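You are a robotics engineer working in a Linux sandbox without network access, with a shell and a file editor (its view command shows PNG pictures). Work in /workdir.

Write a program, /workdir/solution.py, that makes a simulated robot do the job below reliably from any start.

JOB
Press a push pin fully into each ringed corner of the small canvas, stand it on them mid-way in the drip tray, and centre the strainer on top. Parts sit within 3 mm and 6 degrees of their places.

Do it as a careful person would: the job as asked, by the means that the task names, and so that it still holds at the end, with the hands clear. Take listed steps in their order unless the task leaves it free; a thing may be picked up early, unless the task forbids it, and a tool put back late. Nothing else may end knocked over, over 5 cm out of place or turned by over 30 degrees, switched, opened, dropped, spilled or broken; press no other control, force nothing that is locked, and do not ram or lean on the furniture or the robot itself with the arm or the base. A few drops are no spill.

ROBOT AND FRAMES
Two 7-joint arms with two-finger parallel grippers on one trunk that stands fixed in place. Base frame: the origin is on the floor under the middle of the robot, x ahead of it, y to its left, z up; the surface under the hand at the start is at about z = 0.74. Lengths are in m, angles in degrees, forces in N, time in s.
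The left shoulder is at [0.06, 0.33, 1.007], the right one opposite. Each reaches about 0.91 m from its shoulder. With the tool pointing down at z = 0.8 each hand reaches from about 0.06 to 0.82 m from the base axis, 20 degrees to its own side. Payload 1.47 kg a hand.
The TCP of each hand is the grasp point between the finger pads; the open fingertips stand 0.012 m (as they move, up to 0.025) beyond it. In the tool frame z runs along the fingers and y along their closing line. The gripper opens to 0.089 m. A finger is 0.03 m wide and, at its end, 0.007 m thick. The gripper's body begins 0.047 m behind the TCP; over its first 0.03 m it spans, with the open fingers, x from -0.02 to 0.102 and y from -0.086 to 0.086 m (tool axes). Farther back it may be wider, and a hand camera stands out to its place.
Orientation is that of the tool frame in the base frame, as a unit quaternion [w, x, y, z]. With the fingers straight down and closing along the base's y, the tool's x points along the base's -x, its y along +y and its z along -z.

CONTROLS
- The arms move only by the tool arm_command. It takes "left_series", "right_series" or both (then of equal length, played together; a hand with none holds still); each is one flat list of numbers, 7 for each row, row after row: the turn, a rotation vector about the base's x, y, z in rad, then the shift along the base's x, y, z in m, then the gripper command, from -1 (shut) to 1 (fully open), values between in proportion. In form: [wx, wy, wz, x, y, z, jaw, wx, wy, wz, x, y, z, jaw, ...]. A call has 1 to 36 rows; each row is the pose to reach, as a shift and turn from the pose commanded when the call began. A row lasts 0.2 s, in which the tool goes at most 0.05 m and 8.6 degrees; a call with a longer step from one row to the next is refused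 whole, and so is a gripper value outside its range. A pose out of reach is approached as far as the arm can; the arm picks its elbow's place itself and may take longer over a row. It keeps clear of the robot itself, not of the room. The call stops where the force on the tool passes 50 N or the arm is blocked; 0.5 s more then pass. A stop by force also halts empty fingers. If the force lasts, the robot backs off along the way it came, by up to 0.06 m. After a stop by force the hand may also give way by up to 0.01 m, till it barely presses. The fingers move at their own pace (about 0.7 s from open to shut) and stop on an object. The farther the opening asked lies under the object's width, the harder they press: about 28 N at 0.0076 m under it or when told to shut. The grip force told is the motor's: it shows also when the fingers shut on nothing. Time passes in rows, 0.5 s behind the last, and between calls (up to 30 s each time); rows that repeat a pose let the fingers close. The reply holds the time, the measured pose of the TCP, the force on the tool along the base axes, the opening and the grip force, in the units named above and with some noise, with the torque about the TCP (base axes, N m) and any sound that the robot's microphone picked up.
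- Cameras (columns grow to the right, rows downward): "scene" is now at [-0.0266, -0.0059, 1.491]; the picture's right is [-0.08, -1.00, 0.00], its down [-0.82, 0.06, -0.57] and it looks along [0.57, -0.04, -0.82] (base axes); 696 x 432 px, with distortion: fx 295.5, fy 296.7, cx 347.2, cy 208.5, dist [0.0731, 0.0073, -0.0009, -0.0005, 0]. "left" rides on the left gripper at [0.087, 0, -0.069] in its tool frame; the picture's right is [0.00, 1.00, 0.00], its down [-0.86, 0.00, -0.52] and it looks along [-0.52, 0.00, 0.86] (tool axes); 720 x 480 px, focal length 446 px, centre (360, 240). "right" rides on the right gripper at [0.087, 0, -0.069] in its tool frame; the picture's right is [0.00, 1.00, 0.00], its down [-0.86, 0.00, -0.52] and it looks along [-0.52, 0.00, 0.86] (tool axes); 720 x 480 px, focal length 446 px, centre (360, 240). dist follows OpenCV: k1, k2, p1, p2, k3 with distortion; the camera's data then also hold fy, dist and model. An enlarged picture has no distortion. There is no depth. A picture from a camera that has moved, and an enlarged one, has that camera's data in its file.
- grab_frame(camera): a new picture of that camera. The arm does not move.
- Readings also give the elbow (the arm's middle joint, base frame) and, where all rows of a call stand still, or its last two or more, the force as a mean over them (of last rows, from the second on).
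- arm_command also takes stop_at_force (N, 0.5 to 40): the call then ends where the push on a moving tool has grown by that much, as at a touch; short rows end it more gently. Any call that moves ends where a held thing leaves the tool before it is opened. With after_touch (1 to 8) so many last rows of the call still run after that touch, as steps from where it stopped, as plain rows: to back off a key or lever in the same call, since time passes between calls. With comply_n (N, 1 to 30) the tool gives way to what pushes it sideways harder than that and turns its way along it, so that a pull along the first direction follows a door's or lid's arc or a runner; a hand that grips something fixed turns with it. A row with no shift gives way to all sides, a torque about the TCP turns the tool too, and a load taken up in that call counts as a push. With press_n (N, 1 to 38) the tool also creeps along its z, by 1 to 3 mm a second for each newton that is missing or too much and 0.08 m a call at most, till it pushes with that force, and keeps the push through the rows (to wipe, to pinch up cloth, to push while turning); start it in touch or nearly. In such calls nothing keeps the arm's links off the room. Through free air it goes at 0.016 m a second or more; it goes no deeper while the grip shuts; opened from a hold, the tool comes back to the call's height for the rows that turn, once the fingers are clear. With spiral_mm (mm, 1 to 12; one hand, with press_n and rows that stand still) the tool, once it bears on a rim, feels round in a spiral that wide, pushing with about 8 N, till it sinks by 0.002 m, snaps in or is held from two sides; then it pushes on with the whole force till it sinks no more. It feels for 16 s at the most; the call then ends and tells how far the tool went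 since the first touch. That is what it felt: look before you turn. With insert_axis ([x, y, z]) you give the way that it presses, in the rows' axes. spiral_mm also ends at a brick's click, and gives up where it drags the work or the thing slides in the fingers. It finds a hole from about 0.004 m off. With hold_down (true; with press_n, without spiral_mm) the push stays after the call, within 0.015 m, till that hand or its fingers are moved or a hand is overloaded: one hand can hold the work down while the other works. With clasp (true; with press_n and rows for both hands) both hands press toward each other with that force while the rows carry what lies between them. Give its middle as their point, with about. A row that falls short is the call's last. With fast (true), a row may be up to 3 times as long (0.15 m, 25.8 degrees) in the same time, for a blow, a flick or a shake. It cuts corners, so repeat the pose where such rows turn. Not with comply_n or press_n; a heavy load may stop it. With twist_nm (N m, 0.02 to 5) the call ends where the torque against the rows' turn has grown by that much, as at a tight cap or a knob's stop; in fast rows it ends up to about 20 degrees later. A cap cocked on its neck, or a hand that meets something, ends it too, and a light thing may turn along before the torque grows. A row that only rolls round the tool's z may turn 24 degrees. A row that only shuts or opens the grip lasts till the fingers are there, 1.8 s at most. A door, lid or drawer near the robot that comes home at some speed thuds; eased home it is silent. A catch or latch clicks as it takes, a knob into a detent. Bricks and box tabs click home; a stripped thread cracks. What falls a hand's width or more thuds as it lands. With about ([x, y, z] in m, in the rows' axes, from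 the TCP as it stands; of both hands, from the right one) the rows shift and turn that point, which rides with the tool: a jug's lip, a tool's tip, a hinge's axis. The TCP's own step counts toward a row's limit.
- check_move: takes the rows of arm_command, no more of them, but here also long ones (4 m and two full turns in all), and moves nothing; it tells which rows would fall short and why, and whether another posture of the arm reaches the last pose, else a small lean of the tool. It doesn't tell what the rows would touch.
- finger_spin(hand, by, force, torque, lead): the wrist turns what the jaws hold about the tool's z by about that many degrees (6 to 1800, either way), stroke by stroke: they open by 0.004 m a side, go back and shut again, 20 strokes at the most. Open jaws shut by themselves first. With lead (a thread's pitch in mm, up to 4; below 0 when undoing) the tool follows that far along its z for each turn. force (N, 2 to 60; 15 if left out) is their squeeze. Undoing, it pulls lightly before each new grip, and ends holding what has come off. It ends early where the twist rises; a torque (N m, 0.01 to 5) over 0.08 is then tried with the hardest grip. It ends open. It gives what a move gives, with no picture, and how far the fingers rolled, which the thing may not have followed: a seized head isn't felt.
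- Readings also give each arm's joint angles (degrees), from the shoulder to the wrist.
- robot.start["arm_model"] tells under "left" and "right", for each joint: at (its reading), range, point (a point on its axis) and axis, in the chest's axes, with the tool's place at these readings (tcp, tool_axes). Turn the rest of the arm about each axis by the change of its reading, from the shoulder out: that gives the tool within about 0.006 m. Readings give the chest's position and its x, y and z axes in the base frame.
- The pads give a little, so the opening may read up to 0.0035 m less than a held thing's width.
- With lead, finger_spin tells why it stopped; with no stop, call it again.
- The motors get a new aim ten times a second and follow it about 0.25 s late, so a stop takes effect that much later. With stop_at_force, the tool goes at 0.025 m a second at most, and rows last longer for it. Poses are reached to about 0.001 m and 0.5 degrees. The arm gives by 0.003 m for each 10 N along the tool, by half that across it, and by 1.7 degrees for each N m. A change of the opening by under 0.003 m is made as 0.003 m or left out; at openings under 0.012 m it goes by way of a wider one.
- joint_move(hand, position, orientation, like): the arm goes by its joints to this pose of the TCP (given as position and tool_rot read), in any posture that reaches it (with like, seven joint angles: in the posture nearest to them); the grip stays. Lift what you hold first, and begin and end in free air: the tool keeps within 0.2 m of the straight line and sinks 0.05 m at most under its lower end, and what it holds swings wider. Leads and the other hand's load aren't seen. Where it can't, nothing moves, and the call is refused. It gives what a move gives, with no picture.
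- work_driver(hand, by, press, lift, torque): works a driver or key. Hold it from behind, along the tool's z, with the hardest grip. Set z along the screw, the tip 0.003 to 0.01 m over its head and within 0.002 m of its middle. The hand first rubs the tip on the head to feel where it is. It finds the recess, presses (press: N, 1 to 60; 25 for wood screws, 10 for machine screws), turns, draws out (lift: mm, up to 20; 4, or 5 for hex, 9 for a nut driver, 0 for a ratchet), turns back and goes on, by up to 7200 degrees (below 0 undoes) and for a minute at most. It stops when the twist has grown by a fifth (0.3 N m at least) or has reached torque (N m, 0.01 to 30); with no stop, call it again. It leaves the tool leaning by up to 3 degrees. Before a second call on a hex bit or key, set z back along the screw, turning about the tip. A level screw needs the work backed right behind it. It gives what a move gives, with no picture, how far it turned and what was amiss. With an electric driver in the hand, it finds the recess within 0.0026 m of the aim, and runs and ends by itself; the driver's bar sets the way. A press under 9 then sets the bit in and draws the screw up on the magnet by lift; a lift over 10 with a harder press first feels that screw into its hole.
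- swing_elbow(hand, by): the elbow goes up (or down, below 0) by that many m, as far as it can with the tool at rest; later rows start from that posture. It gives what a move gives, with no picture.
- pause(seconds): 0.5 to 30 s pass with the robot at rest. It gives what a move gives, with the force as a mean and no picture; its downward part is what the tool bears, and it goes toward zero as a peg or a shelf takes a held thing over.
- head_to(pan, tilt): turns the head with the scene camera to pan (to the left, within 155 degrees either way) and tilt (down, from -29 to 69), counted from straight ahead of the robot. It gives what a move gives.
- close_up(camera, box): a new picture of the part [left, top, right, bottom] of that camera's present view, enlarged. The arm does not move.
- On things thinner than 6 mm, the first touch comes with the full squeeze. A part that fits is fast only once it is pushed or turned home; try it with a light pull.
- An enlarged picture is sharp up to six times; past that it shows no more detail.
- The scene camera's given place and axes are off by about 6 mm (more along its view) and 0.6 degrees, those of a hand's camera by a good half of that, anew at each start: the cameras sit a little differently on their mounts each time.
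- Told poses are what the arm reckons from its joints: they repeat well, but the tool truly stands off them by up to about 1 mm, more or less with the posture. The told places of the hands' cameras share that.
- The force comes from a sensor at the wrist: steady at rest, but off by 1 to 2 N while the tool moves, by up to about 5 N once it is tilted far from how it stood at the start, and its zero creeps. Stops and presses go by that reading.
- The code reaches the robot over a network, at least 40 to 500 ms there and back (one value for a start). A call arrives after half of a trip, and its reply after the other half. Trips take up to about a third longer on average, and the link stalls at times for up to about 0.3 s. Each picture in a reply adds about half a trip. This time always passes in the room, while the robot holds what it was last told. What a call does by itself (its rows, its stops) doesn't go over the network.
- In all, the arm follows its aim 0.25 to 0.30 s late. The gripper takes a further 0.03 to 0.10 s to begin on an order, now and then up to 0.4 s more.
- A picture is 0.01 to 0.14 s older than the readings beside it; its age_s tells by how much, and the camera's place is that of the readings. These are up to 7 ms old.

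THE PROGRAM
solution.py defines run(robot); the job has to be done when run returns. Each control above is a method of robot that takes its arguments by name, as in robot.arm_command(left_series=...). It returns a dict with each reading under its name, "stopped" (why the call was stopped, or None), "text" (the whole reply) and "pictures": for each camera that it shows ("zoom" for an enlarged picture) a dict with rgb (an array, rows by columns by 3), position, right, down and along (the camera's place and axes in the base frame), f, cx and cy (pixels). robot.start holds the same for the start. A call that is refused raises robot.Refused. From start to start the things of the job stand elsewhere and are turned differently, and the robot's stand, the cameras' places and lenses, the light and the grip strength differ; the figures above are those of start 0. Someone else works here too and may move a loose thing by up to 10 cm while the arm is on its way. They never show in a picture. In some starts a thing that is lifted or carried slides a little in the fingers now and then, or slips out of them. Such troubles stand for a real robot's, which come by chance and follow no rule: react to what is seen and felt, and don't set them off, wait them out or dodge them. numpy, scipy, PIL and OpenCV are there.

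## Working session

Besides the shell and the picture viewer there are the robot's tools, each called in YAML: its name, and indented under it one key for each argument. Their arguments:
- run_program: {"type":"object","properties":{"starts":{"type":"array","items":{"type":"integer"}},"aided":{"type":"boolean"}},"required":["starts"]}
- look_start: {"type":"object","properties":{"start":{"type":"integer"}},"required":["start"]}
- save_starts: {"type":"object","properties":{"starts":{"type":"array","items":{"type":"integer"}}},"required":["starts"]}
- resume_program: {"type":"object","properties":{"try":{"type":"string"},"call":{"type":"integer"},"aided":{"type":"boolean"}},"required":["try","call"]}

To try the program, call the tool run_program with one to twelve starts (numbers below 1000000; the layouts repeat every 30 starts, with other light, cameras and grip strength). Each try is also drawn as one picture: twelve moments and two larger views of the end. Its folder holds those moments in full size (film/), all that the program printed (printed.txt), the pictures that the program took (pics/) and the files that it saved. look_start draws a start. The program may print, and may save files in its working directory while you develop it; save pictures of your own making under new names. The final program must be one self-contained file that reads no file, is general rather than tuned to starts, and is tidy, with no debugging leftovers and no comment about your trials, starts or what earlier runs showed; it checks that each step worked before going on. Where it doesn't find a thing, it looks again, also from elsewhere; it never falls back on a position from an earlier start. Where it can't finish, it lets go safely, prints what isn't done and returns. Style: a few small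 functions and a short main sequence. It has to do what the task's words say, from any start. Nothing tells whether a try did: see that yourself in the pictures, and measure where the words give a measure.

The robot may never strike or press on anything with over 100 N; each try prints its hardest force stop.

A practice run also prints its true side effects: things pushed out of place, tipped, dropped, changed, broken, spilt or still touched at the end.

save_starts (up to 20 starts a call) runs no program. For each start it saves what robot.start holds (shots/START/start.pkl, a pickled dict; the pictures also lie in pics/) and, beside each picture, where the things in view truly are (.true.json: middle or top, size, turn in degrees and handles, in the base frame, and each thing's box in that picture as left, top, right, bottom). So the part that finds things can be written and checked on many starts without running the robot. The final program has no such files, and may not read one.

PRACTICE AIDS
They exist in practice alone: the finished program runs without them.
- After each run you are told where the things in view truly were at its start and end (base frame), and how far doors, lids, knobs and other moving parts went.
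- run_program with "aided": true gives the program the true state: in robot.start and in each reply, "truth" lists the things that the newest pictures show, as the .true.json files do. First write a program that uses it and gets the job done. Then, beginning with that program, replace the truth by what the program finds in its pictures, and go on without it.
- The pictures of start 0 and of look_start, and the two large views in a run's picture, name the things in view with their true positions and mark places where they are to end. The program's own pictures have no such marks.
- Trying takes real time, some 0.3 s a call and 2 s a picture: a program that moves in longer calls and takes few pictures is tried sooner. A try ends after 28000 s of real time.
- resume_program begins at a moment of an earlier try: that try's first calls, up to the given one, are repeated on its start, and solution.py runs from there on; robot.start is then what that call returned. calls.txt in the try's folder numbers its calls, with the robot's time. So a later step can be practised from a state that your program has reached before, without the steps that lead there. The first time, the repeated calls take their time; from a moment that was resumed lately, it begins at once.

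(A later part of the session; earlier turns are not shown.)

```bash
cd /workdir; cat src/50_grasp.py src/60_pins.py src/37_held.py
```

```text
# ---------------------------------------------------------------- how to take a pin

@dataclass
class Grasp:
    """A pose to take a pin in. By the "collar" it can be handed over, by the "head" it can be pressed
    in at once, and in any other way ("body") it can only be laid down somewhere better."""
    part: str
    place: np.ndarray
    axes: np.ndarray
    width: float
    merit: float

    @property
    def opening(self):
        return self.width + 2 * PLAY


def overhang(held):
    """How far from the needle's root toward the head the pads reach, for a pin given in the tool frame."""
    offsets = pad_outline() - held.root
    along = -offsets @ held.axis
    near = np.linalg.norm(offsets + along[:, None] * held.axis, axis=1) < FINGER_HALF + 0.003
    return along[near].max()


def square_holds(pin):
    """Yields (part, tool axes, the two points that the pads touch) for pads that close across the pin."""
    for roll in range(0, 360, 15 if abs(pin.axis[2]) > 0.95 else 10):
        y = turn(pin.axis, roll) @ square_to(pin.axis)[:, 1]
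        for slant in range(-180, 180, 10):
            z = turn(y, slant) @ pin.axis
            if angle(z, -UP) < MAX_LEAN:
                part = "head" if abs(slant) <= 20 else "collar" if abs(slant) >= 80 else "body"
                rim = pin.at(-0.0185 if part == "head" else -0.0015)
                yield part, frame(z, np.cross(y, z)), rim + np.outer([-1, 1], PIN_RADIUS * y)


def oblique_holds(pin):
    """The same for pads that close at any other angle to the pin."""
    outline = np.vstack(pin.rims() + [pin.at(NEEDLE)])
    for yaw in range(0, 360, 10):
        for lean, roll in ((0, 0), (0, -8), (0, 8), (-15, 0), (15, 0), (-30, 0), (30, 0)):
            axes = turn(level(yaw), roll) @ pointing(yaw, lean)
            if abs(axes[:, 1] @ pin.axis) > 0.2:
                yield "body", axes, outline[np.argsort(outline @ axes[:, 1])[[0, -1]]]


def pin_grasps(room, pin, neighbours, holds):
    """The ways in which the open fingers fit round this pin, the best first."""
    grasps = []
    spots = grid((-0.012, 0.012), (0, 0), (TIP - 0.01, TIP - 0.002), step=0.00101)[::2]
    for part, axes, contacts in holds(pin):
        half = np.diff(contacts @ axes, axis=0)[0] / 2
        hold = np.minimum(FINGER_HALF - abs(half[0]) - np.abs(spots[:, 0]), TIP - abs(half[2]) - spots[:, 2])
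        places = contacts.mean(0) - spots @ axes.T
        fingers = places[:, None] + finger_points(2 * (half[1] + PLAY)) @ axes.T
        fits = (hold > 0.0018) & (fingers[..., 2].min(1) > room.floor(pin.middle) + 0.0002)
        for k, free in zip(np.flatnonzero(fits), room.gap(fingers[fits], neighbours).min(1)):
            if free > 0.0008:
                held = pin.in_tool(places[k], axes)
                firm = hold[k] > 0.0035 and (part != "collar" or overhang(held) < 0.0085)
                kind = part if firm else "body"
                merit = (1e3 * (min(hold[k], 0.008 if kind == "head" else 0.006) + 1.5 * min(free, 0.004))
                         - 0.06 * angle(axes[:, 2], -UP) - 2 * (holds is oblique_holds) + 4 * (kind != "body"))
                grasps.append(Grasp(kind, places[k], axes, 2 * half[1], merit - 10 * abs(spots[k, 0])))
    return sorted(grasps, key=lambda grasp: -grasp.merit)


# ---------------------------------------------------------------- the pins

class Moved(Trouble):
    """A thing is no longer where it was seen."""


def inspect_pin(worker, place):
    """The pin at about this place, and its neighbours."""
    hand, room = nearer_hand(place), worker.room
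    worker.take_over(hand)
    target = at_height(place, room.floor(place) + 0.008)
    views = [worker.view_from_above(hand, target, 0.22, zoom=4)]
    for stances in ([(off, lean) for off in (0, 25, -25, 50, -50) for lean in (0, 62, 10)],
                    [(off, lean) for lean in (60, 5, 50) for off in (60, -60, 35, -35, 90, -90)]):
        if len(Silhouette(views[0], target).outline) < 30:
            break
        views.append(worker.view(hand, target, 0.22, stances, zoom=4))
        pins = sorted(find_pins(views, target), key=lambda pin: np.linalg.norm(pin.middle - target))
        if pins:
            return [laid_flat(pin, room.floor(pin.middle)) for pin in pins]
    raise Moved("no pin is where one was seen")


def laid_flat(pin, floor):
    """A pin that seems to lie on the floor, put right onto it."""
    if abs(pin.axis[2]) > 0.14 or abs(pin.middle[2] - floor - PIN_RADIUS) > 0.0035:
        return pin
    return Pin.around(at_height(pin.middle, floor + 0.0072), unit(level(heading(pin.axis)) + 0.03 * UP))


def choose_grasp(worker, pin, neighbours, skip=0):
    """The best hand and grasp for a pin, after skipping so many unlike ones that were tried before."""
    options = []
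    for holds in (square_holds, oblique_holds):
        checked = set()
        for grasp in pin_grasps(worker.room, pin, neighbours, holds):
            key = grasp.part, grasp.axes.tobytes()
            if key not in checked and len(checked) < 80:
                checked.add(key)
                hands = [hand for hand in HANDS if worker.can_work(hand, grasp.place, grasp.axes)]
                if hands:
                    options.append((grasp, min(hands, key=lambda hand: stretch(hand, grasp.place, grasp.axes))))
                    if len(options) % (skip + 1) == 0:
                        break
        if len(options) > skip and options[skip][0].merit > 10:
            break
    if not options:
        raise Trouble("the fingers don't fit round a pin")
    return sorted(options, key=lambda option: -option[0].merit)[min(skip, len(options) - 1)]


def pick_pin(worker, hand, grasp, pin):
    """Takes the pin up; returns its pose in the tool frame."""
    held, back = pin.in_tool(grasp.place, grasp.axes), -grasp.axes[:, 2]
    worker.take_over(hand)
    worker.grip(hand, grasp.opening)
    worker.travel(hand, grasp.place + APPROACH * back, grasp.axes)
    worker.go(hand, grasp.place + 0.035 * back, grasp.axes)
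    seen = [Silhouette(worker.look(hand, pin.middle, 4), pin.middle)]
    again = refine_pin(seen, pin, np.eye(3)[:2], UP[None])
    if support(seen, again) < 0.3 or np.linalg.norm(again.middle - pin.middle) > 0.005 or angle(again.axis, pin.axis) > 8:
        worker.go(hand, grasp.place + APPROACH * back)
        raise Moved("a pin is no longer where it was")
    place = grasp.place + again.middle - pin.middle
    worker.go(hand, place + 0.02 * back, grasp.axes)
    worker.settle(hand, place + 0.02 * back, grasp.axes)
    short = worker.feel(hand, place)
    if short > 0.0025:
        worker.go(hand, place + APPROACH * back, grasp.axes)
        raise Trouble("the fingers met something on their way to a pin")
    worker.settle(hand, place + (short + 0.0005) * back * (short > 0), grasp.axes)
    worker.grip(hand, 0.0)
    worker.go(hand, place + 0.015 * UP, grasp.axes, speed=0.04)
    worker.go(hand, place + 0.015 * UP + (APPROACH - 0.01) * back, grasp.axes)
    check_holding(worker, hand)
    return held


def check_holding(worker, hand):
    if worker.width(hand) < 0.008:
        raise Trouble(f"the {hand} hand holds no pin")


def lay_pin_down(worker, hand, held):
    """Lays the pin down in a free part of the tray; returns where."""
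    room = worker.room
    spots = room.tray.world(grid((-0.06, 0.06), (-0.06, 0.06), (0, 0), step=0.015))
    spots[:, 2] = TABLE + TRAY_FLOOR + PIN_RADIUS
    free = np.minimum(room.gap(spots, [Pin.around(place, UP) for place in room.loose]), 0.045)
    near = np.linalg.norm(spots - SHOULDER[hand], axis=1)
    rise = np.clip(np.degrees(np.arctan2(held.axis[2], abs(held.axis[0]))), -30, 30) * -np.sign(held.axis[0] or 1)
    for spot in spots[np.argsort(0.1 * near - free)]:
        for off in (0, 30, -30, 60, -60, 90, -90):
            axes = pointing(bearing(hand, spot) + off, -rise * (abs(held.axis[0]) > 0.5 or abs(held.axis[2]) > 0.5))
            place = spot - axes @ held.middle
            if worker.can_work(hand, place + 0.002 * UP, axes):
                worker.take_over(hand)
                worker.travel(hand, place - APPROACH * axes[:, 2], axes)
                worker.go(hand, place + 0.018 * UP, axes)
                worker.feel(hand, place - 0.002 * UP, 3.0, speed=0.015)
                worker.shift(hand, 0.0007 * UP)
                worker.grip(hand, worker.width(hand) + 0.012)
                worker.shift(hand, -APPROACH * axes[:, 2])
                return spot
    raise Trouble("there is no place to lay a pin down")


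def taking_pose(pin, giver_axes, held):
    """The pose in which the other hand holds this pin by its head."""
    y = giver_axes[:, 1] * (1 if held.axis[2] > -0.7 else -1)
    axes = frame(pin.axis, np.cross(y, pin.axis))
    return pin.at(-max(overhang(held) + 0.0025, 0.0085) - TIP), axes


def pin_meeting(worker, giver, held):
    """The poses of the giver and of the taker for handing this pin over."""
    slant = np.degrees(np.arctan2(held.axis[0], held.axis[2]))
    half = turn([0, 1, 0], slant / 2)
    for place, meeting in meetings(giver, worker.room.tray.place, (0.85, 0.89, 0.94, 1.0)):
        axes = meeting @ frame(half[:, 2], -np.sign(slant) * half[:, 0]).T
        poses = {giver: (place - axes @ held.middle, axes)}
        poses[other(giver)] = taking_pose(held.in_world(*poses[giver]), axes, held)
        if all(worker.posture(hand, p - back * tool[:, 2], tool) is not None
               for hand, (p, tool) in poses.items() for back in (0, APPROACH)):
            return poses
    raise Trouble("the hands can't meet")


def measure_held(worker, hand, held, watchers=()):
    """The pin's pose in this hand, as its camera and those of the watchers see it."""
    check_holding(worker, hand)
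    place, axes = worker.pose(hand)
    pin = Pin(held.root * [1, 0, 1], unit(held.axis * [1, 0, 1])).in_world(place, axes)
    views = [worker.look(camera, pin.middle, 3) for camera in (hand, *watchers)]
    for _ in range(2):
        pin, match = match_held(views, pin, axes[:, 1])
        note("held", hand, pin.in_tool(place, axes), round(match, 2), pins=[pin], worker=worker)
        if match > 0.42:
            break
    if match < 0.36:
        raise Trouble("the pin in the hand is not to be seen")
    return pin.in_tool(place, axes)


def hand_over_pin(worker, giver, held):
    """Passes a pin to the other hand, which takes it by its head; returns its pose there."""
    taker = other(giver)
    poses = pin_meeting(worker, giver, held)
    worker.travel(giver, *poses[giver])
    check_holding(worker, giver)
    worker.grip(taker, 0.026)
    worker.travel(taker, *back_off(poses[taker]))
    held = measure_held(worker, giver, held, [taker])
    if overhang(held) > 0.0115:
        raise Trouble("the pin's head doesn't stand out of the fingers")
    pin = held.in_world(*worker.pose(giver))
    pose = taking_pose(pin, worker.pose(giver)[1], held)
    worker.go(taker, *back_off(pose, 0.02))
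    worker.settle(taker, *back_off(pose, 0.02))
    if worker.feel(taker, pose[0]) > 0.002 or not 0.0115 < worker.grip(taker, 0.0) < 0.016:
        worker.grip(taker, 0.026)
        worker.go(taker, *back_off(pose))
        raise Trouble("the other hand missed the pin's head")
    worker.grip(giver, 0.03)
    worker.go(giver, *back_off(worker.pose(giver)))
    return pin.in_tool(*worker.pose(taker))


def press(worker, hand, aim, axes, lowest, force):
    """Presses straight down over `aim`, in steps, till the TCP is this low, the force is reached or it snaps.

    The arm gives outward under the load, so each step also steers back. Returns whether it snapped.
    """
    arm = at_height(aim - SHOULDER[hand], 0)
    rest = worker.force(hand)[2]
    for _ in range(60):
        height, push = worker.pose(hand)[0][2], worker.force(hand)[2] - rest
        if height < lowest or push > force:
            break
        inward = 0.25 * PRESS_STEP * arm / (arm @ arm) * (push > 1.5)
        worker.play({hand: [(at_height(aim, height - PRESS_STEP) - inward, axes, 0.0)] * 2})
        if "heard: snap" in worker.told["text"]:
            return True
    return False


def upright_pose(worker, hand, ring, held):
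    """A pose in which the held pin sits in this ring."""
    for off in (0, 20, -20, 45, -45, 70, -70, 100, -100):
        axes = pointing(bearing(hand, ring) + off)
        axes = swing(axes @ held.axis, -UP) @ axes
        if worker.can_work(hand, ring + HOVER * UP - axes @ held.root, axes, 0.035):
            return ring - axes @ held.root, axes
    raise Trouble("a ring is out of reach")


def find_ring_below(worker, hand, number, held):
    """Brings the held pin over this ring; returns the ring's exact place."""
    room = worker.room
    for _ in range(3):
        ring = ring_places(room.canvas)[number]
        place, axes = upright_pose(worker, hand, ring, held)
        worker.travel(hand, *back_off((place + HOVER * UP, axes), 0.035))
        worker.go(hand, place + HOVER * UP, axes)
        check_holding(worker, hand)
        found = find_ring(worker.look(hand, ring, 4), ring, 0.004)
        if found is not None:
            return found
        worker.shift(hand, 0.035 * UP)
        room.canvas = same_way_round(worker.locate(CANVAS, room.canvas.place, hand), room.canvas)
    raise Trouble("a ring is not to be seen")


def insert_pin(worker, hand, number, held):
    """Presses the held pin into this ring and lets go of it."""
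    worker.take_over(hand)
    for _ in range(3):
        ring = find_ring_below(worker, hand, number, held)
        held = measure_held(worker, hand, held)
        if held.axis[2] < 0.85 or held.root[2] < TIP + 0.002:
            raise Trouble("the pin sits badly in the fingers")
        place, axes = upright_pose(worker, hand, ring, held)
        worker.go(hand, place + (NEEDLE + 0.003) * UP, axes, speed=0.05)
        worker.settle(hand, place + (NEEDLE + 0.003) * UP, axes)
        rest = worker.force(hand)[2]
        snapped = press(worker, hand, place, axes, place[2] + 0.004, 7)
        if worker.pose(hand)[0][2] - place[2] < NEEDLE - 0.0015:
            snapped = snapped or press(worker, hand, place, axes, place[2] - 0.002, 28 - worker.force(hand)[2] + rest)
            relieve(worker, hand, place, axes, rest)
            worker.grip(hand, 0.026)
            worker.go(hand, place + 0.02 * UP, axes)
            note("snapped", snapped, worker.force(hand))
            return press_home(worker, hand, ring, pointing(heading(axes[:, 0])))
        relieve(worker, hand, place, axes, rest)
        worker.go(hand, place + (HOVER + 0.035) * UP, axes)
    raise Trouble("the needle did not find its hole")


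def relieve(worker, hand, aim, axes, rest):
    """Takes the load off after a press without pushing the work aside."""
    arm = at_height(aim - SHOULDER[hand], 0)
    for _ in range(12):
        if worker.force(hand)[2] - rest < 2.5:
            break
        outward = 0.5 * PRESS_STEP * arm / (arm @ arm)
        worker.play({hand: [(at_height(aim, worker.pose(hand)[0][2] + 2 * PRESS_STEP) + outward, axes, 0.0)]})


def press_home(worker, hand, ring, axes):
    """Feels with closed fingertips whether the pin is fully in, and presses it home if it isn't."""
    home = ring + (PIN_LENGTH + TIP) * UP
    worker.go(hand, home + 0.013 * UP, axes)
    worker.grip(hand, 0.0)
    rest = worker.force(hand)[2]
    worker.feel(hand, home - 0.003 * UP, 3.0, speed=0.012)
    note("top", 1e3 * (worker.pose(hand)[0] - home))
    if worker.pose(hand)[0][2] > home[2] + 0.0015:
        press(worker, hand, home, axes, home[2] + 0.0005, 36)
    height = worker.pose(hand)[0][2] - home[2]
    relieve(worker, hand, home, axes, rest)
    worker.go(hand, home + 0.04 * UP, axes)
    if abs(height) > 0.002:
        raise Trouble("a pin did not go fully in")


def fit_one_pin(worker, place, skip):
    """Takes the pin at this place to an empty ring, or, if it is hard to take, to a better place."""
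    room = worker.room
    pin, *neighbours = inspect_pin(worker, place)
    grasp, hand = choose_grasp(worker, pin, neighbours, skip)
    note("grasp", hand, grasp.part, round(grasp.merit, 1), pin, len(neighbours), worker=worker)
    held = pick_pin(worker, hand, grasp, pin)
    if grasp.part == "body":
        room.loose.insert(0, lay_pin_down(worker, hand, held))
        return
    if grasp.part == "collar":
        hand, held = other(hand), hand_over_pin(worker, hand, held)
    number = min(set(range(4)) - room.filled)
    insert_pin(worker, hand, number, held)
    room.filled.add(number)


def free_hands(worker):
    """After a mishap: lifts both hands clear and lays down a pin that one of them still holds."""
    for hand in HANDS:
        place, axes = worker.pose(hand)
        if worker.clearance(hand, worker.joints(hand)) < 0.012:
            worker.play({hand: worker.line(hand, place - 0.05 * axes[:, 2], speed=0.05)})
    for hand in HANDS:
        if worker.opening[hand] == 0 and worker.width(hand) > 0.008:
            lay_pin_down(worker, hand, Pin(np.array([0.01, 0, 0.018]), np.array([1.0, 0, 0])))


def press_in_pins(worker):
    room, mishaps = worker.room, []
    for _ in range(24):
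        if len(room.filled) == 4:
            return
        try:
            if not room.loose:
                room.loose = loose_places(room, survey(worker))
                room.loose.sort(key=lambda place: -room.gap(place, [Pin.around(p, UP) for p in room.loose if p is not place]))
                note("loose", np.round(room.loose, 3).tolist())
                room.loose.sort(key=lambda place: sum(np.linalg.norm(place - p) < 0.02 for p in mishaps))
            if room.loose:
                place = room.loose.pop(0)
                fit_one_pin(worker, place, sum(np.linalg.norm(place - p) < 0.02 for p in mishaps))
        except Trouble as trouble:
            print(f"Trying again: {trouble}.")
            mishaps.append(place)
            free_hands(worker)
            room.loose = []
    raise Trouble(f"only {len(room.filled)} of the four pins are in")


def visible_edges(view, pin, side):
    """Points on the edges that a pin shows between two pads that close along `side`, and their tangents."""
    axes = frame(pin.axis, np.cross(side, pin.axis))
    circle = level(np.arange(5, 360, 10.0)) @ axes.T
    points = [pin.at(along) + radius * circle for *ends, radius in PIN_PARTS for along in ends]
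    tangents = [np.cross(pin.axis, circle)] * len(points)
    start, end, waist = PIN_PARTS[1]
    points += [pin.at(np.linspace(start, end, 12)[:, None]) + sign * waist * side for sign in (-1, 1)]
    points, tangents = np.vstack(points), np.vstack(tangents + [pin.axis] * 24)
    sights = (points[:, None] + np.linspace(0.0005, 0.025, 50)[:, None] * unit(view.place - pin.middle) - pin.root) @ axes
    hidden = np.any([(a < sights[..., 2]) & (sights[..., 2] < b) & (np.hypot(sights[..., 0], sights[..., 1]) < radius - 1e-4)
                     for a, b, radius in PIN_PARTS], (0, 2))
    shown = ~hidden & (np.abs((points - pin.root) @ side) < 0.0065)
    return points[shown], tangents[shown]


def edge_strengths(view, blur):
    """For twelve directions in the picture, how sharply the colour changes across them (0 to 1)."""
    colours = cv2.GaussianBlur(np.log(view.rgb + 12), None, blur)
    down, right = np.gradient(colours, axis=(0, 1))
    steps = [blur * np.linalg.norm(x * down - y * right, axis=2) for x, y, _ in level(np.arange(12) * 15.0)]
    return np.array([step / (step + 0.08) for step in steps]) - 0.5 * np.min(steps, 0) / (np.min(steps, 0) + 0.08)


def match_held(views, pin, side):
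    """Slides and turns a pin between two pads till its edges match the pictures; returns it and the match.

    The first view is that of the holding hand. Another hand's view may be a little off to the side.
    """
    plane = np.array([pin.axis, np.cross(side, pin.axis)])
    for reach, step, swing_range, blur in ((0.007, 0.0005, 30, 0.0003), (0.0008, 0.0002, 4, 0.00015)):
        shifts = grid((-reach, reach), (-reach, reach), step=step)
        turns = np.linspace(-swing_range, swing_range, 21)
        scores = -(shifts ** 2).sum(1) * 600 - (turns[:, None] / 150) ** 2
        for view in views:
            points, tangents = visible_edges(view, pin, side)
            strengths = edge_strengths(view, blur * view.focal / np.linalg.norm(pin.middle - view.place))
            ways = np.rint(heading((view.pixel(points + 1e-4 * tangents) - view.pixel(points)).T) / 15).astype(int) % 12
            turned = np.array([pin.middle + (points - pin.middle) @ turn(side, by).T for by in turns])
            u, v = np.moveaxis(np.rint(view.pixel(turned[:, None] + (shifts @ plane)[:, None])).astype(int), -1, 0)
            rows, columns = strengths.shape[1:]
            scores += np.max([strengths[ways, v.clip(0, rows - 1), (u + aside).clip(0, columns - 1)].mean(2)
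                              for aside in (range(-4, 5, 2) if view is views[0] else range(-16, 17, 4))], 0) / len(views)
        k, m = np.unravel_index(scores.argmax(), scores.shape)
        pin = Pin.around(pin.middle + shifts[m] @ plane, turn(side, turns[k]) @ pin.axis)
    return pin, scores.max()
```

```bash
cd /workdir; cat src/70_canvas.py src/75_centre.py src/80_strainer.py src/90_main.py dev/note.py dev/mk.sh dev/logs.sh
```

```text
# ---------------------------------------------------------------- turning the canvas over
# The canvas's own frame lies in the middle of its back, with z along the pins and x from the bar
# that the first hand lifts it by toward the edge that the second hand takes.

BAR_DEPTH, EDGE_DEPTH, CREEP = 0.011, 0.019, 0.006
CANVAS_POINTS = np.vstack([grid((-CANVAS_HALF, CANVAS_HALF), (-CANVAS_HALF, CANVAS_HALF), (-CANVAS_THICK, 0), step=0.038),
                           RING_OFFSET * CORNERS + PIN_LENGTH * UP])
HEEL = np.array([-RING_OFFSET - PIN_PARTS[2][2], 0, PIN_LENGTH])


def bar_hold(sign):
    return np.array([-(CANVAS_HALF + OPENING_HALF) / 2, 0, TIP - BAR_DEPTH]), frame(-UP, [0, sign, 0])


def edge_hold(sign):
    return np.array([CANVAS_HALF + TIP - EDGE_DEPTH, 0, -CANVAS_THICK / 2]), frame([-1, 0, 0], [0, sign, 0])


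def holding(canvas, hold):
    """The tool's pose for a hold on a canvas with this pose."""
    return canvas[0] + canvas[1] @ hold[0], canvas[1] @ hold[1]


def standing(middle, yaw, pitch):
    """The canvas's pose on two pins, raised by `pitch` on the side toward `yaw`, from where it creeps to the middle."""
    flat = frame(-UP, level(yaw))
    axes = turn(flat[:, 1], pitch) @ flat
    return at_height(middle, FRONT - CANVAS_THICK) + CREEP * level(yaw) + (flat - axes) @ HEEL, axes


def lowering(middle, yaw, pitch, sign):
    """The path on which the lower finger lets the raised edge of the canvas down."""
    axes = holding(standing(middle, yaw, pitch), edge_hold(sign))[1]
    below = np.sign(edge_hold(sign)[1][2, 1])
    path = []
    for done in np.linspace(0, 1, 20)[1:]:
        lowered = done * (pitch + 0.7)
        depth = EDGE_DEPTH - 0.005 * done
        opening = (CANVAS_THICK + 0.006 + depth * np.sin(np.radians(lowered))) / np.cos(np.radians(lowered))
        origin, tilted = standing(middle, yaw, pitch - lowered)
        pad = [0, below * opening / 2, tip_at(opening) - depth]
        path.append((origin + CANVAS_HALF * tilted[:, 0] - axes @ pad, axes, opening))
    return path


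def can_lower(worker, hand, yaw, pitch, sign):
    path = lowering(worker.room.tray.place, yaw, pitch, sign)
    place, axes, opening = path[-1]
    points = place + hand_points(opening) @ axes.T
    return (worker.room.gap(points).min() > 0.004 and points[:, 2].min() > TABLE + TRAY_FLOOR + 0.002
            and all(worker.reaches(hand, *back_off((place, axes), back)) for back in (0, 0.075))
            and worker.posture(hand, path[0][0] + 0.05 * UP, axes) is not None)


def lowering_ways(worker, hands=HANDS[::-1], signs=(1, -1)):
    """Yields (hand, yaw, pitch, sign) for the ways to stand the canvas in the tray, the flattest first."""
    for pitch in range(37, 58, 2):
        for hand in hands:
            for yaw in worker.room.tray.yaw + np.arange(4) * 90:
                yield from ((hand, yaw, pitch, sign) for sign in signs if can_lower(worker, hand, yaw, pitch, sign))


def canvas_meeting(worker, holds, giver, over):
    """The canvas's pose for passing from hand to hand, or None."""
    for place, meeting in meetings(giver, over, (0.88, 0.92, 0.97)):
        canvas = place, meeting @ frame([-1, 0, -1], [1, 0, -1])
        if worker.room.gap(place + CANVAS_POINTS @ canvas[1].T).min() > 0.02 and all(
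                worker.posture(hand, *back_off(holding(canvas, hold), back)) is not None
                for hand, hold in holds.items() for back in (0, APPROACH)):
            return canvas
    return None


def plan_turning(worker):
    """The giver, the bar it lifts by (as a turn of the canvas's frame), both holds and the meeting."""
    canvas, worker.room.canvas = worker.room.canvas, None
    try:
        for taker, _, _, sign in lowering_ways(worker):
            giver = other(taker)
            lifts = [(spin, side) for spin in range(0, 360, 90) for side in (1, -1)
                     if worker.can_work(giver, *holding((canvas.place, turn(UP, canvas.yaw + spin)), bar_hold(side)))]
            for spin, side in sorted(lifts, key=lambda lift: abs(wrap(canvas.yaw + lift[0] + 90 * SIDE[giver]))):
                holds = {giver: bar_hold(side), taker: edge_hold(sign)}
                meeting = canvas_meeting(worker, holds, giver, canvas.place)
                if meeting:
                    return giver, spin, holds, meeting
    finally:
        worker.room.canvas = canvas
    raise Trouble("the hands find no way to turn the canvas over")


def lift_canvas(worker, hand, spin, hold):
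    """Takes the canvas up by one of its bars."""
    room = worker.room
    worker.grip(hand, 0.042)
    pose = holding((room.canvas.place, turn(UP, room.canvas.yaw + spin)), hold)
    worker.travel(hand, *back_off(pose, 0.12))
    seen = CANVAS.find([worker.look(hand)], room.canvas.place, 0.01)
    if not seen:
        raise Moved("the canvas is no longer where it was")
    note("canvas", room.canvas, seen)
    room.canvas = same_way_round(seen, room.canvas)
    pose = holding((room.canvas.place, turn(UP, room.canvas.yaw + spin)), hold)
    worker.go(hand, *back_off(pose, 0.03))
    if worker.feel(hand, pose[0]) > 0.003:
        worker.go(hand, *back_off(pose))
        raise Trouble("the fingers met something on their way to the canvas")
    worker.grip(hand, 0.0)
    check_grip(worker, hand, CANVAS_HALF - OPENING_HALF, "canvas")
    room.canvas, worker.load[hand] = None, (CANVAS_POINTS - hold[0]) @ hold[1]
    worker.shift(hand, 0.01 * UP, speed=0.03)
    worker.shift(hand, 0.07 * UP)


def hand_over_canvas(worker, giver, holds, meeting):
    """Passes the canvas to the other hand, which takes the opposite edge between its pads."""
    taker = other(giver)
    worker.travel(giver, *holding(meeting, holds[giver]))
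    worker.grip(taker, 0.05)
    pose = holding(meeting, holds[taker])
    worker.travel(taker, *back_off(pose))
    check_grip(worker, giver, CANVAS_HALF - OPENING_HALF, "canvas")
    peek(worker, taker, giver)
    worker.go(taker, *back_off(pose, 0.03))
    if worker.feel(taker, pose[0], 3.0) > 0.003:
        worker.go(taker, *back_off(pose))
        raise Trouble("the other hand missed the canvas's edge")
    worker.grip(taker, 0.0)
    check_grip(worker, taker, CANVAS_THICK, "canvas")
    worker.grip(giver, 0.045)
    worker.load[giver], worker.load[taker] = NOTHING, (CANVAS_POINTS - holds[taker][0]) @ holds[taker][1]
    worker.go(giver, *back_off(worker.pose(giver), 0.08))
    peek(worker, taker, giver)


def stand_canvas(worker, hand, hold):
    """Sets the far pins down in the tray and lets the near edge down after them."""
    room, sign = worker.room, hold[1][1, 0]
    worker.take_over(hand)
    _, yaw, pitch, _ = next(lowering_ways(worker, [hand], [sign]))
    note("lower", hand, yaw, pitch, sign)
    place, axes = holding(standing(room.tray.place, yaw, pitch), hold)
    worker.travel(hand, place + 0.05 * UP, axes)
    check_grip(worker, hand, CANVAS_THICK, "canvas")
    peek(worker, hand)
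    worker.go(hand, place + 0.015 * UP, axes, speed=0.06)
    worker.feel(hand, place - 0.004 * UP, 2.5, speed=0.012)
    note("touch", 1e3 * (worker.pose(hand)[0] - place), worker.force(hand), things(worker, "white canvas"))
    worker.play({hand: lowering(room.tray.place, yaw, pitch, sign)})
    worker.load[hand] = NOTHING
    worker.go(hand, *back_off(worker.pose(hand), 0.075), speed=0.05)
    peek(worker, hand)
    room.front = Spot(at_height(room.tray.place, FRONT), room.tray.yaw)
    worker.park(hand)


def turn_canvas_over(worker):
    for hand in HANDS:
        worker.park(hand)
    giver, spin, holds, meeting = plan_turning(worker)
    note("plan", giver, spin, meeting[0], meeting[1].round(2).tolist())
    lift_canvas(worker, giver, spin, holds[giver])
    hand_over_canvas(worker, giver, holds, meeting)
    stand_canvas(worker, other(giver), holds[other(giver)])


# ---------------------------------------------------------------- centring the canvas

GYRATION = 2 * RING_OFFSET ** 2


def measure_standing(worker):
    """Finds the standing canvas and the tray in one picture; returns that."""
    room = worker.room
    hand = nearer_hand(room.front.place)
    worker.take_over(hand)
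    for first in (0, 30, -30):
        view = worker.view_from_above(hand, room.front.place, 0.3, first=first)
        front, tray = CANVAS_FRONT.find([view], room.front.place, 0.03), TRAY.find([view], room.tray.place, 0.02)
        if front and tray:
            room.front, room.tray = same_way_round(front, tray), tray
            note("standing", front, tray, things(worker, "white canvas"), things(worker, "tray"))
            return view
    raise Moved("the canvas doesn't stand in the tray")


def pushing_pose(worker, point, way):
    """A hand, and its pose, in which the shut fingers touch this point of the canvas's top edge, pushing this way."""
    outline = finger_points(0.0)
    outline = (outline[:, None] - np.outer(np.linspace(0, 0.008, 9), UP)).reshape(-1, 3)
    for lean in (0, 15, 30):
        for hand in sorted(HANDS, key=lambda hand: hand != nearer_hand(point)):
            for off in sorted(wrap(heading(way) - bearing(hand, point) + np.arange(4) * 90), key=abs):
                axes = pointing(bearing(hand, point) + off, lean)
                tips = outline @ axes.T
                tips = tips[tips[:, 2] < tips[:, 2].min() + 0.0085]
                foremost = tips[tips @ way > (tips @ way).max() - 0.001].mean(0)
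                contact = at_height(foremost + way * ((tips - foremost) @ way).max(), tips[:, 2].max())
                if worker.can_work(hand, point - contact - 0.03 * way, axes) and worker.reaches(hand, point - contact, axes):
                    return hand, point - contact, axes
    raise Trouble("the canvas's side is out of reach")


def nudge(worker, way, distance, twist, further):
    """Pushes the canvas this far, off its middle so that it also turns by about `twist`."""
    front, across = worker.room.front, np.cross(UP, way)
    aside = np.clip(-np.radians(twist) * GYRATION / distance, -0.055, 0.055)
    skew = np.radians(wrap(front.yaw - heading(way), 90))
    point = front.place - (CANVAS_HALF / np.cos(skew) + aside * np.tan(skew)) * way + aside * across
    hand, place, axes = pushing_pose(worker, point, way)
    start = place - 0.008 * way
    worker.take_over(hand)
    worker.travel(hand, *back_off((start, axes)))
    worker.grip(hand, 0.0)
    worker.go(hand, start + 0.015 * UP, axes)
    if worker.feel(hand, start) == 0:
        worker.feel(hand, place + (distance * (1 + aside ** 2 / GYRATION) + further) * way, 6.0, speed=0.012)
        worker.shift(hand, -0.006 * way, speed=0.03)
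    worker.go(hand, *back_off((start, axes)))
    worker.grip(hand, FULL_OPENING)


def centre_canvas(worker):
    """Nudges the standing canvas till it is square in the middle of the tray."""
    room, further = worker.room, np.zeros(4)
    measure_standing(worker)
    for _ in range(10):
        before, ways = room.front, level(room.tray.yaw + np.arange(4) * 90)
        distances, twist = ways @ (room.tray.place - before.place), room.tray.yaw - before.yaw
        if np.linalg.norm(distances[:2]) < 0.0013 and abs(twist) < 2.5:
            return
        k, twist = distances.argmax(), twist * (abs(twist) > 1.5)
        distance = max(distances[k], abs(np.radians(twist)) * GYRATION / 0.11)
        note("nudge", k, 1e3 * distances[:2], twist, 1e3 * further)
        nudge(worker, ways[k], distance, twist, further[k])
        measure_standing(worker)
        further[k] += np.clip(distance - (room.front.place - before.place) @ ways[k], -0.002, 0.002)
    raise Trouble("the canvas doesn't come to the middle of the tray")


# ---------------------------------------------------------------- the strainer

def knob_pose(worker, hand, rim, lean):
    """A pose in which the hand, leaning so much, holds the knob of a strainer with its rim here; or None."""
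    for off in (0, 25, -25, 50, -50, 80, -80):
        axes = pointing(bearing(hand, rim) + off, lean)
        pad = axes @ [-0.007 * lean / 30, 0, TIP - 0.0065]
        place = at_height(rim - pad, rim[2] + 0.001 - (pad_outline() @ axes[2]).min())
        if worker.can_work(hand, place, axes):
            return place, axes
    return None


def plan_carrying(worker, goal):
    """A hand and a lean with which the strainer can be both taken and put down."""
    rim = worker.room.strainer.place
    for lean in (0, 10, 20, 30, 38):
        for hand in sorted(HANDS, key=lambda hand: hand != nearer_hand(rim)):
            if knob_pose(worker, hand, rim, lean) and knob_pose(worker, hand, goal, lean):
                return hand, lean
    raise Trouble("the strainer is out of reach")


def lift_strainer(worker, hand, lean):
    """Takes the strainer up by its knob."""
    room = worker.room
    worker.take_over(hand)
    worker.grip(hand, 0.034)
    worker.travel(hand, *back_off(knob_pose(worker, hand, room.strainer.place, lean), 0.07))
    seen, share = snap(worker.look(hand, room.strainer.place, 2), lightness, room.strainer, STRAINER_ON_TOP.edges)
    note("strainer", room.strainer, seen, share, things(worker, "strainer"))
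    pose = share > 0.35 and knob_pose(worker, hand, seen.place, lean)
    if not pose:
        raise Moved("the strainer is no longer where it was")
    worker.go(hand, *back_off(pose, 0.022))
    worker.settle(hand, *back_off(pose, 0.022))
    if worker.feel(hand, pose[0], 3.0) > 0.002:
        worker.go(hand, *back_off(pose))
        raise Trouble("the fingers met something on their way to the strainer")
    worker.settle(hand, *pose)
    worker.grip(hand, 0.0)
    check_grip(worker, hand, KNOB, "strainer")
    body = np.vstack([circle_edges(STRAINER_RADIUS)[0][::6] - depth * UP for depth in (0, STRAINER_RIM)])
    room.strainer, worker.load[hand] = None, (seen.place + body - pose[0]) @ pose[1]
    worker.shift(hand, 0.008 * UP, speed=0.03)
    worker.go(hand, at_height(pose[0], pose[0][2] - seen.place[2] + FRONT + STRAINER_RIM + 0.035))


def set_strainer_down(worker, hand, lean, goal):
    load, worker.load[hand] = worker.load[hand], NOTHING
    place, axes = knob_pose(worker, hand, goal, lean)
    worker.load[hand] = load
    worker.travel(hand, place + 0.035 * UP, axes)
    check_grip(worker, hand, KNOB, "strainer")
    peek(worker, hand)
    worker.go(hand, place + 0.008 * UP, axes, speed=0.05)
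    worker.settle(hand, place + 0.008 * UP, axes)
    worker.feel(hand, place - 0.002 * UP, 2.5, speed=0.01)
    note("strainer touch", 1e3 * (worker.pose(hand)[0] - place), worker.force(hand))
    worker.grip(hand, KNOB + 0.012)
    worker.room.strainer, worker.load[hand] = Spot(goal), NOTHING
    worker.go(hand, *back_off((place, axes), 0.07), speed=0.08)


def put_strainer_on_top(worker):
    """Puts the strainer on the canvas, and again until it is seen to stand in the middle."""
    room, drift = worker.room, np.zeros(3)
    for _ in range(4):
        goal = room.front.place + STRAINER_RIM * UP - drift
        hand, lean = plan_carrying(worker, goal)
        lift_strainer(worker, hand, lean)
        set_strainer_down(worker, hand, lean, goal)
        room.strainer = STRAINER_ON_TOP.find([measure_standing(worker)], goal, 0.06)
        if not room.strainer:
            raise Trouble("the strainer doesn't stand on the canvas")
        off = at_height(room.strainer.place - room.front.place, 0)
        note("strainer off", 1e3 * off, things(worker, "strainer"))
        if np.linalg.norm(off) < 0.0016:
            return
        drift = np.clip(drift + 0.6 * off, -0.002, 0.002)
    raise Trouble("the strainer doesn't come to the middle of the canvas")


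# ---------------------------------------------------------------- the job

def get_ready(worker):
    """Raises both hands, finds the things and matches the cameras with the hands."""
    for hand in HANDS:
        place = worker.pose(hand)[0]
        worker.go(hand, at_height(place, max(place[2], PARKING[hand][0][2])))
    survey(worker)
    for hand in HANDS:
        calibrate(worker, hand)


def again_if_moved(worker, step, needed):
    for _ in range(3):
        try:
            return step(worker)
        except Moved as trouble:
            print(f"Trying again: {trouble}.")
            survey(worker, needed)
    raise Trouble("things keep moving")


def run(robot):
    worker = Worker(robot)
    try:
        get_ready(worker)
        checkpoint(worker, 'ready')
        press_in_pins(worker)
        checkpoint(worker, 'pins')
        again_if_moved(worker, turn_canvas_over, (CANVAS, TRAY, STRAINER))
        checkpoint(worker, 'stood')
        centre_canvas(worker)
        checkpoint(worker, 'centred')
        again_if_moved(worker, put_strainer_on_top, (TRAY, STRAINER))
        note("DONE")
    except Trouble as trouble:
        print(f"Not done: {trouble}.")
        return
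    for hand in HANDS:
        worker.park(hand)


import pickle as _pk
np.set_printoptions(precision=4, suppress=True, linewidth=200, legacy='1.25')
import time as _time
_T0 = _time.time(); _T = [0]; MAXT = 6
_N = [0]; _LOG = open('log.txt', 'w'); _W = []
def things(b, name, near=None, r=.04):
    tr = b.told.get('truth')
    if tr is None: return []
    return [(t['centre'], t['tilt'], t['yaw']) for t in (tr['things'] if isinstance(tr, dict) else tr) if name in t['name'] and (near is None or np.linalg.norm(t['centre'] - near) < r)]
def note(*a, seen=None, pins=(), worker=None, quiet=False):
    out = []
    for x in a:
        if isinstance(x, Pin): out.append(f"Pin({(x.root*1e3).round(1)},{x.axis.round(2)})")
        elif isinstance(x, Spot): out.append(f"Spot({(x.place[:2]*1e3).round(1)},{x.yaw:.1f})")
        else: out.append(str(x))
    if pins and worker and things(worker, 'pin', pins[0].middle):
        t = min(things(worker, 'pin', pins[0].middle), key=lambda t: np.linalg.norm(t[0] - pins[0].middle))
        out.append(f"err {(1e3*(pins[0].at(-.0055)-t[0])).round(1)} dtilt {angle(pins[0].axis,-UP)-t[1]:.1f}")
    if seen:
        _N[0] += 1; ims = []
        for s in seen:
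            v = s.view; im = np.ascontiguousarray(np.clip(v.rgb*1.3, 0, 255).astype(np.uint8))
            for q in s.outline: cv2.circle(im, tuple(int(x) for x in q), 2, (255, 0, 0), -1)
            for p in pins:
                for r in p.rims(): cv2.polylines(im, [cv2.convexHull(v.pixel(r).astype(np.int32))], True, (255, 255, 0), 1)
            ims.append(im)
        cv2.imwrite(f'note{_N[0]:02d}.jpg', np.hstack(ims)[..., ::-1]); out.append(f'#{_N[0]}')
    print(f"[{_W[0].ncalls} {_W[0].told['time_s']:.0f}s r{_time.time()-_T0:.0f}]", *out, file=_LOG, flush=True)
_call = Body.call
def _counted(self, control, **k):
    if not _W: _W.append(self); self.ncalls = 0
    try: r = _call(self, control, **k)
    except self.robot.Refused as e:
        note('REFUSED', control, str(e)[:150], k.get('hand'), self.joints(k.get('hand','left')).round(), np.round(k.get('like',0))); self.ncalls += 1; raise
    self.ncalls += 1
    for l in r['text'].split('\n'):
        if l.startswith('heard') and 'snap' not in l: note(l)
    if r.get('stopped') and 'as much as was asked' not in r['stopped']: note('STOP', r['stopped'][:150])
    return r
Body.call = _counted
_ti = Trouble.__init__
def _tinit(self, *a):
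    _ti(self, *a)
    if _W: note('TROUBLE', *a)
    _T[0] += 1
    if _T[0] > MAXT: raise SystemExit('too many troubles')
Trouble.__init__ = _tinit

def checkpoint(w, name):
    note('checkpoint', name)
    r = {k: ((v.place, v.yaw) if isinstance(v, Spot) else v) for k, v in vars(w.room).items()}
    _pk.dump((r, w.correction, w.opening, w.load), open(name + '.pkl', 'wb'))
def restore(robot, path):
    w = Worker(robot)
    r, w.correction, w.opening, w.load = _pk.load(open(path, 'rb'))
    w.room = Room(**{k: (Spot(*v) if isinstance(v, tuple) else v) for k, v in r.items()})
    s = _pk.load(open('/workdir/shots/0/start.pkl', 'rb'))
    print([k for k in robot.start['pictures']])
    _W.append(w); w.ncalls = 0
    return w
def peek(w, *hands):
    for h in hands: w.look(h)
    note('peek', hands, {h: (round(1e3*w.width(h),1), w.force(h).tolist()) for h in HANDS}, things(w, 'white canvas'))
cd /workdir; cat src/*.py dev/note.py $1 > solution.py; python3 -m pyflakes solution.py 2>/dev/null || python3 -c "import ast;ast.parse(open('solution.py').read())"
for d in "$@"; do echo "== $d"; grep -v "peek\|checkpoint\| plan " runs/$d/log.txt | cut -c1-170; done
```

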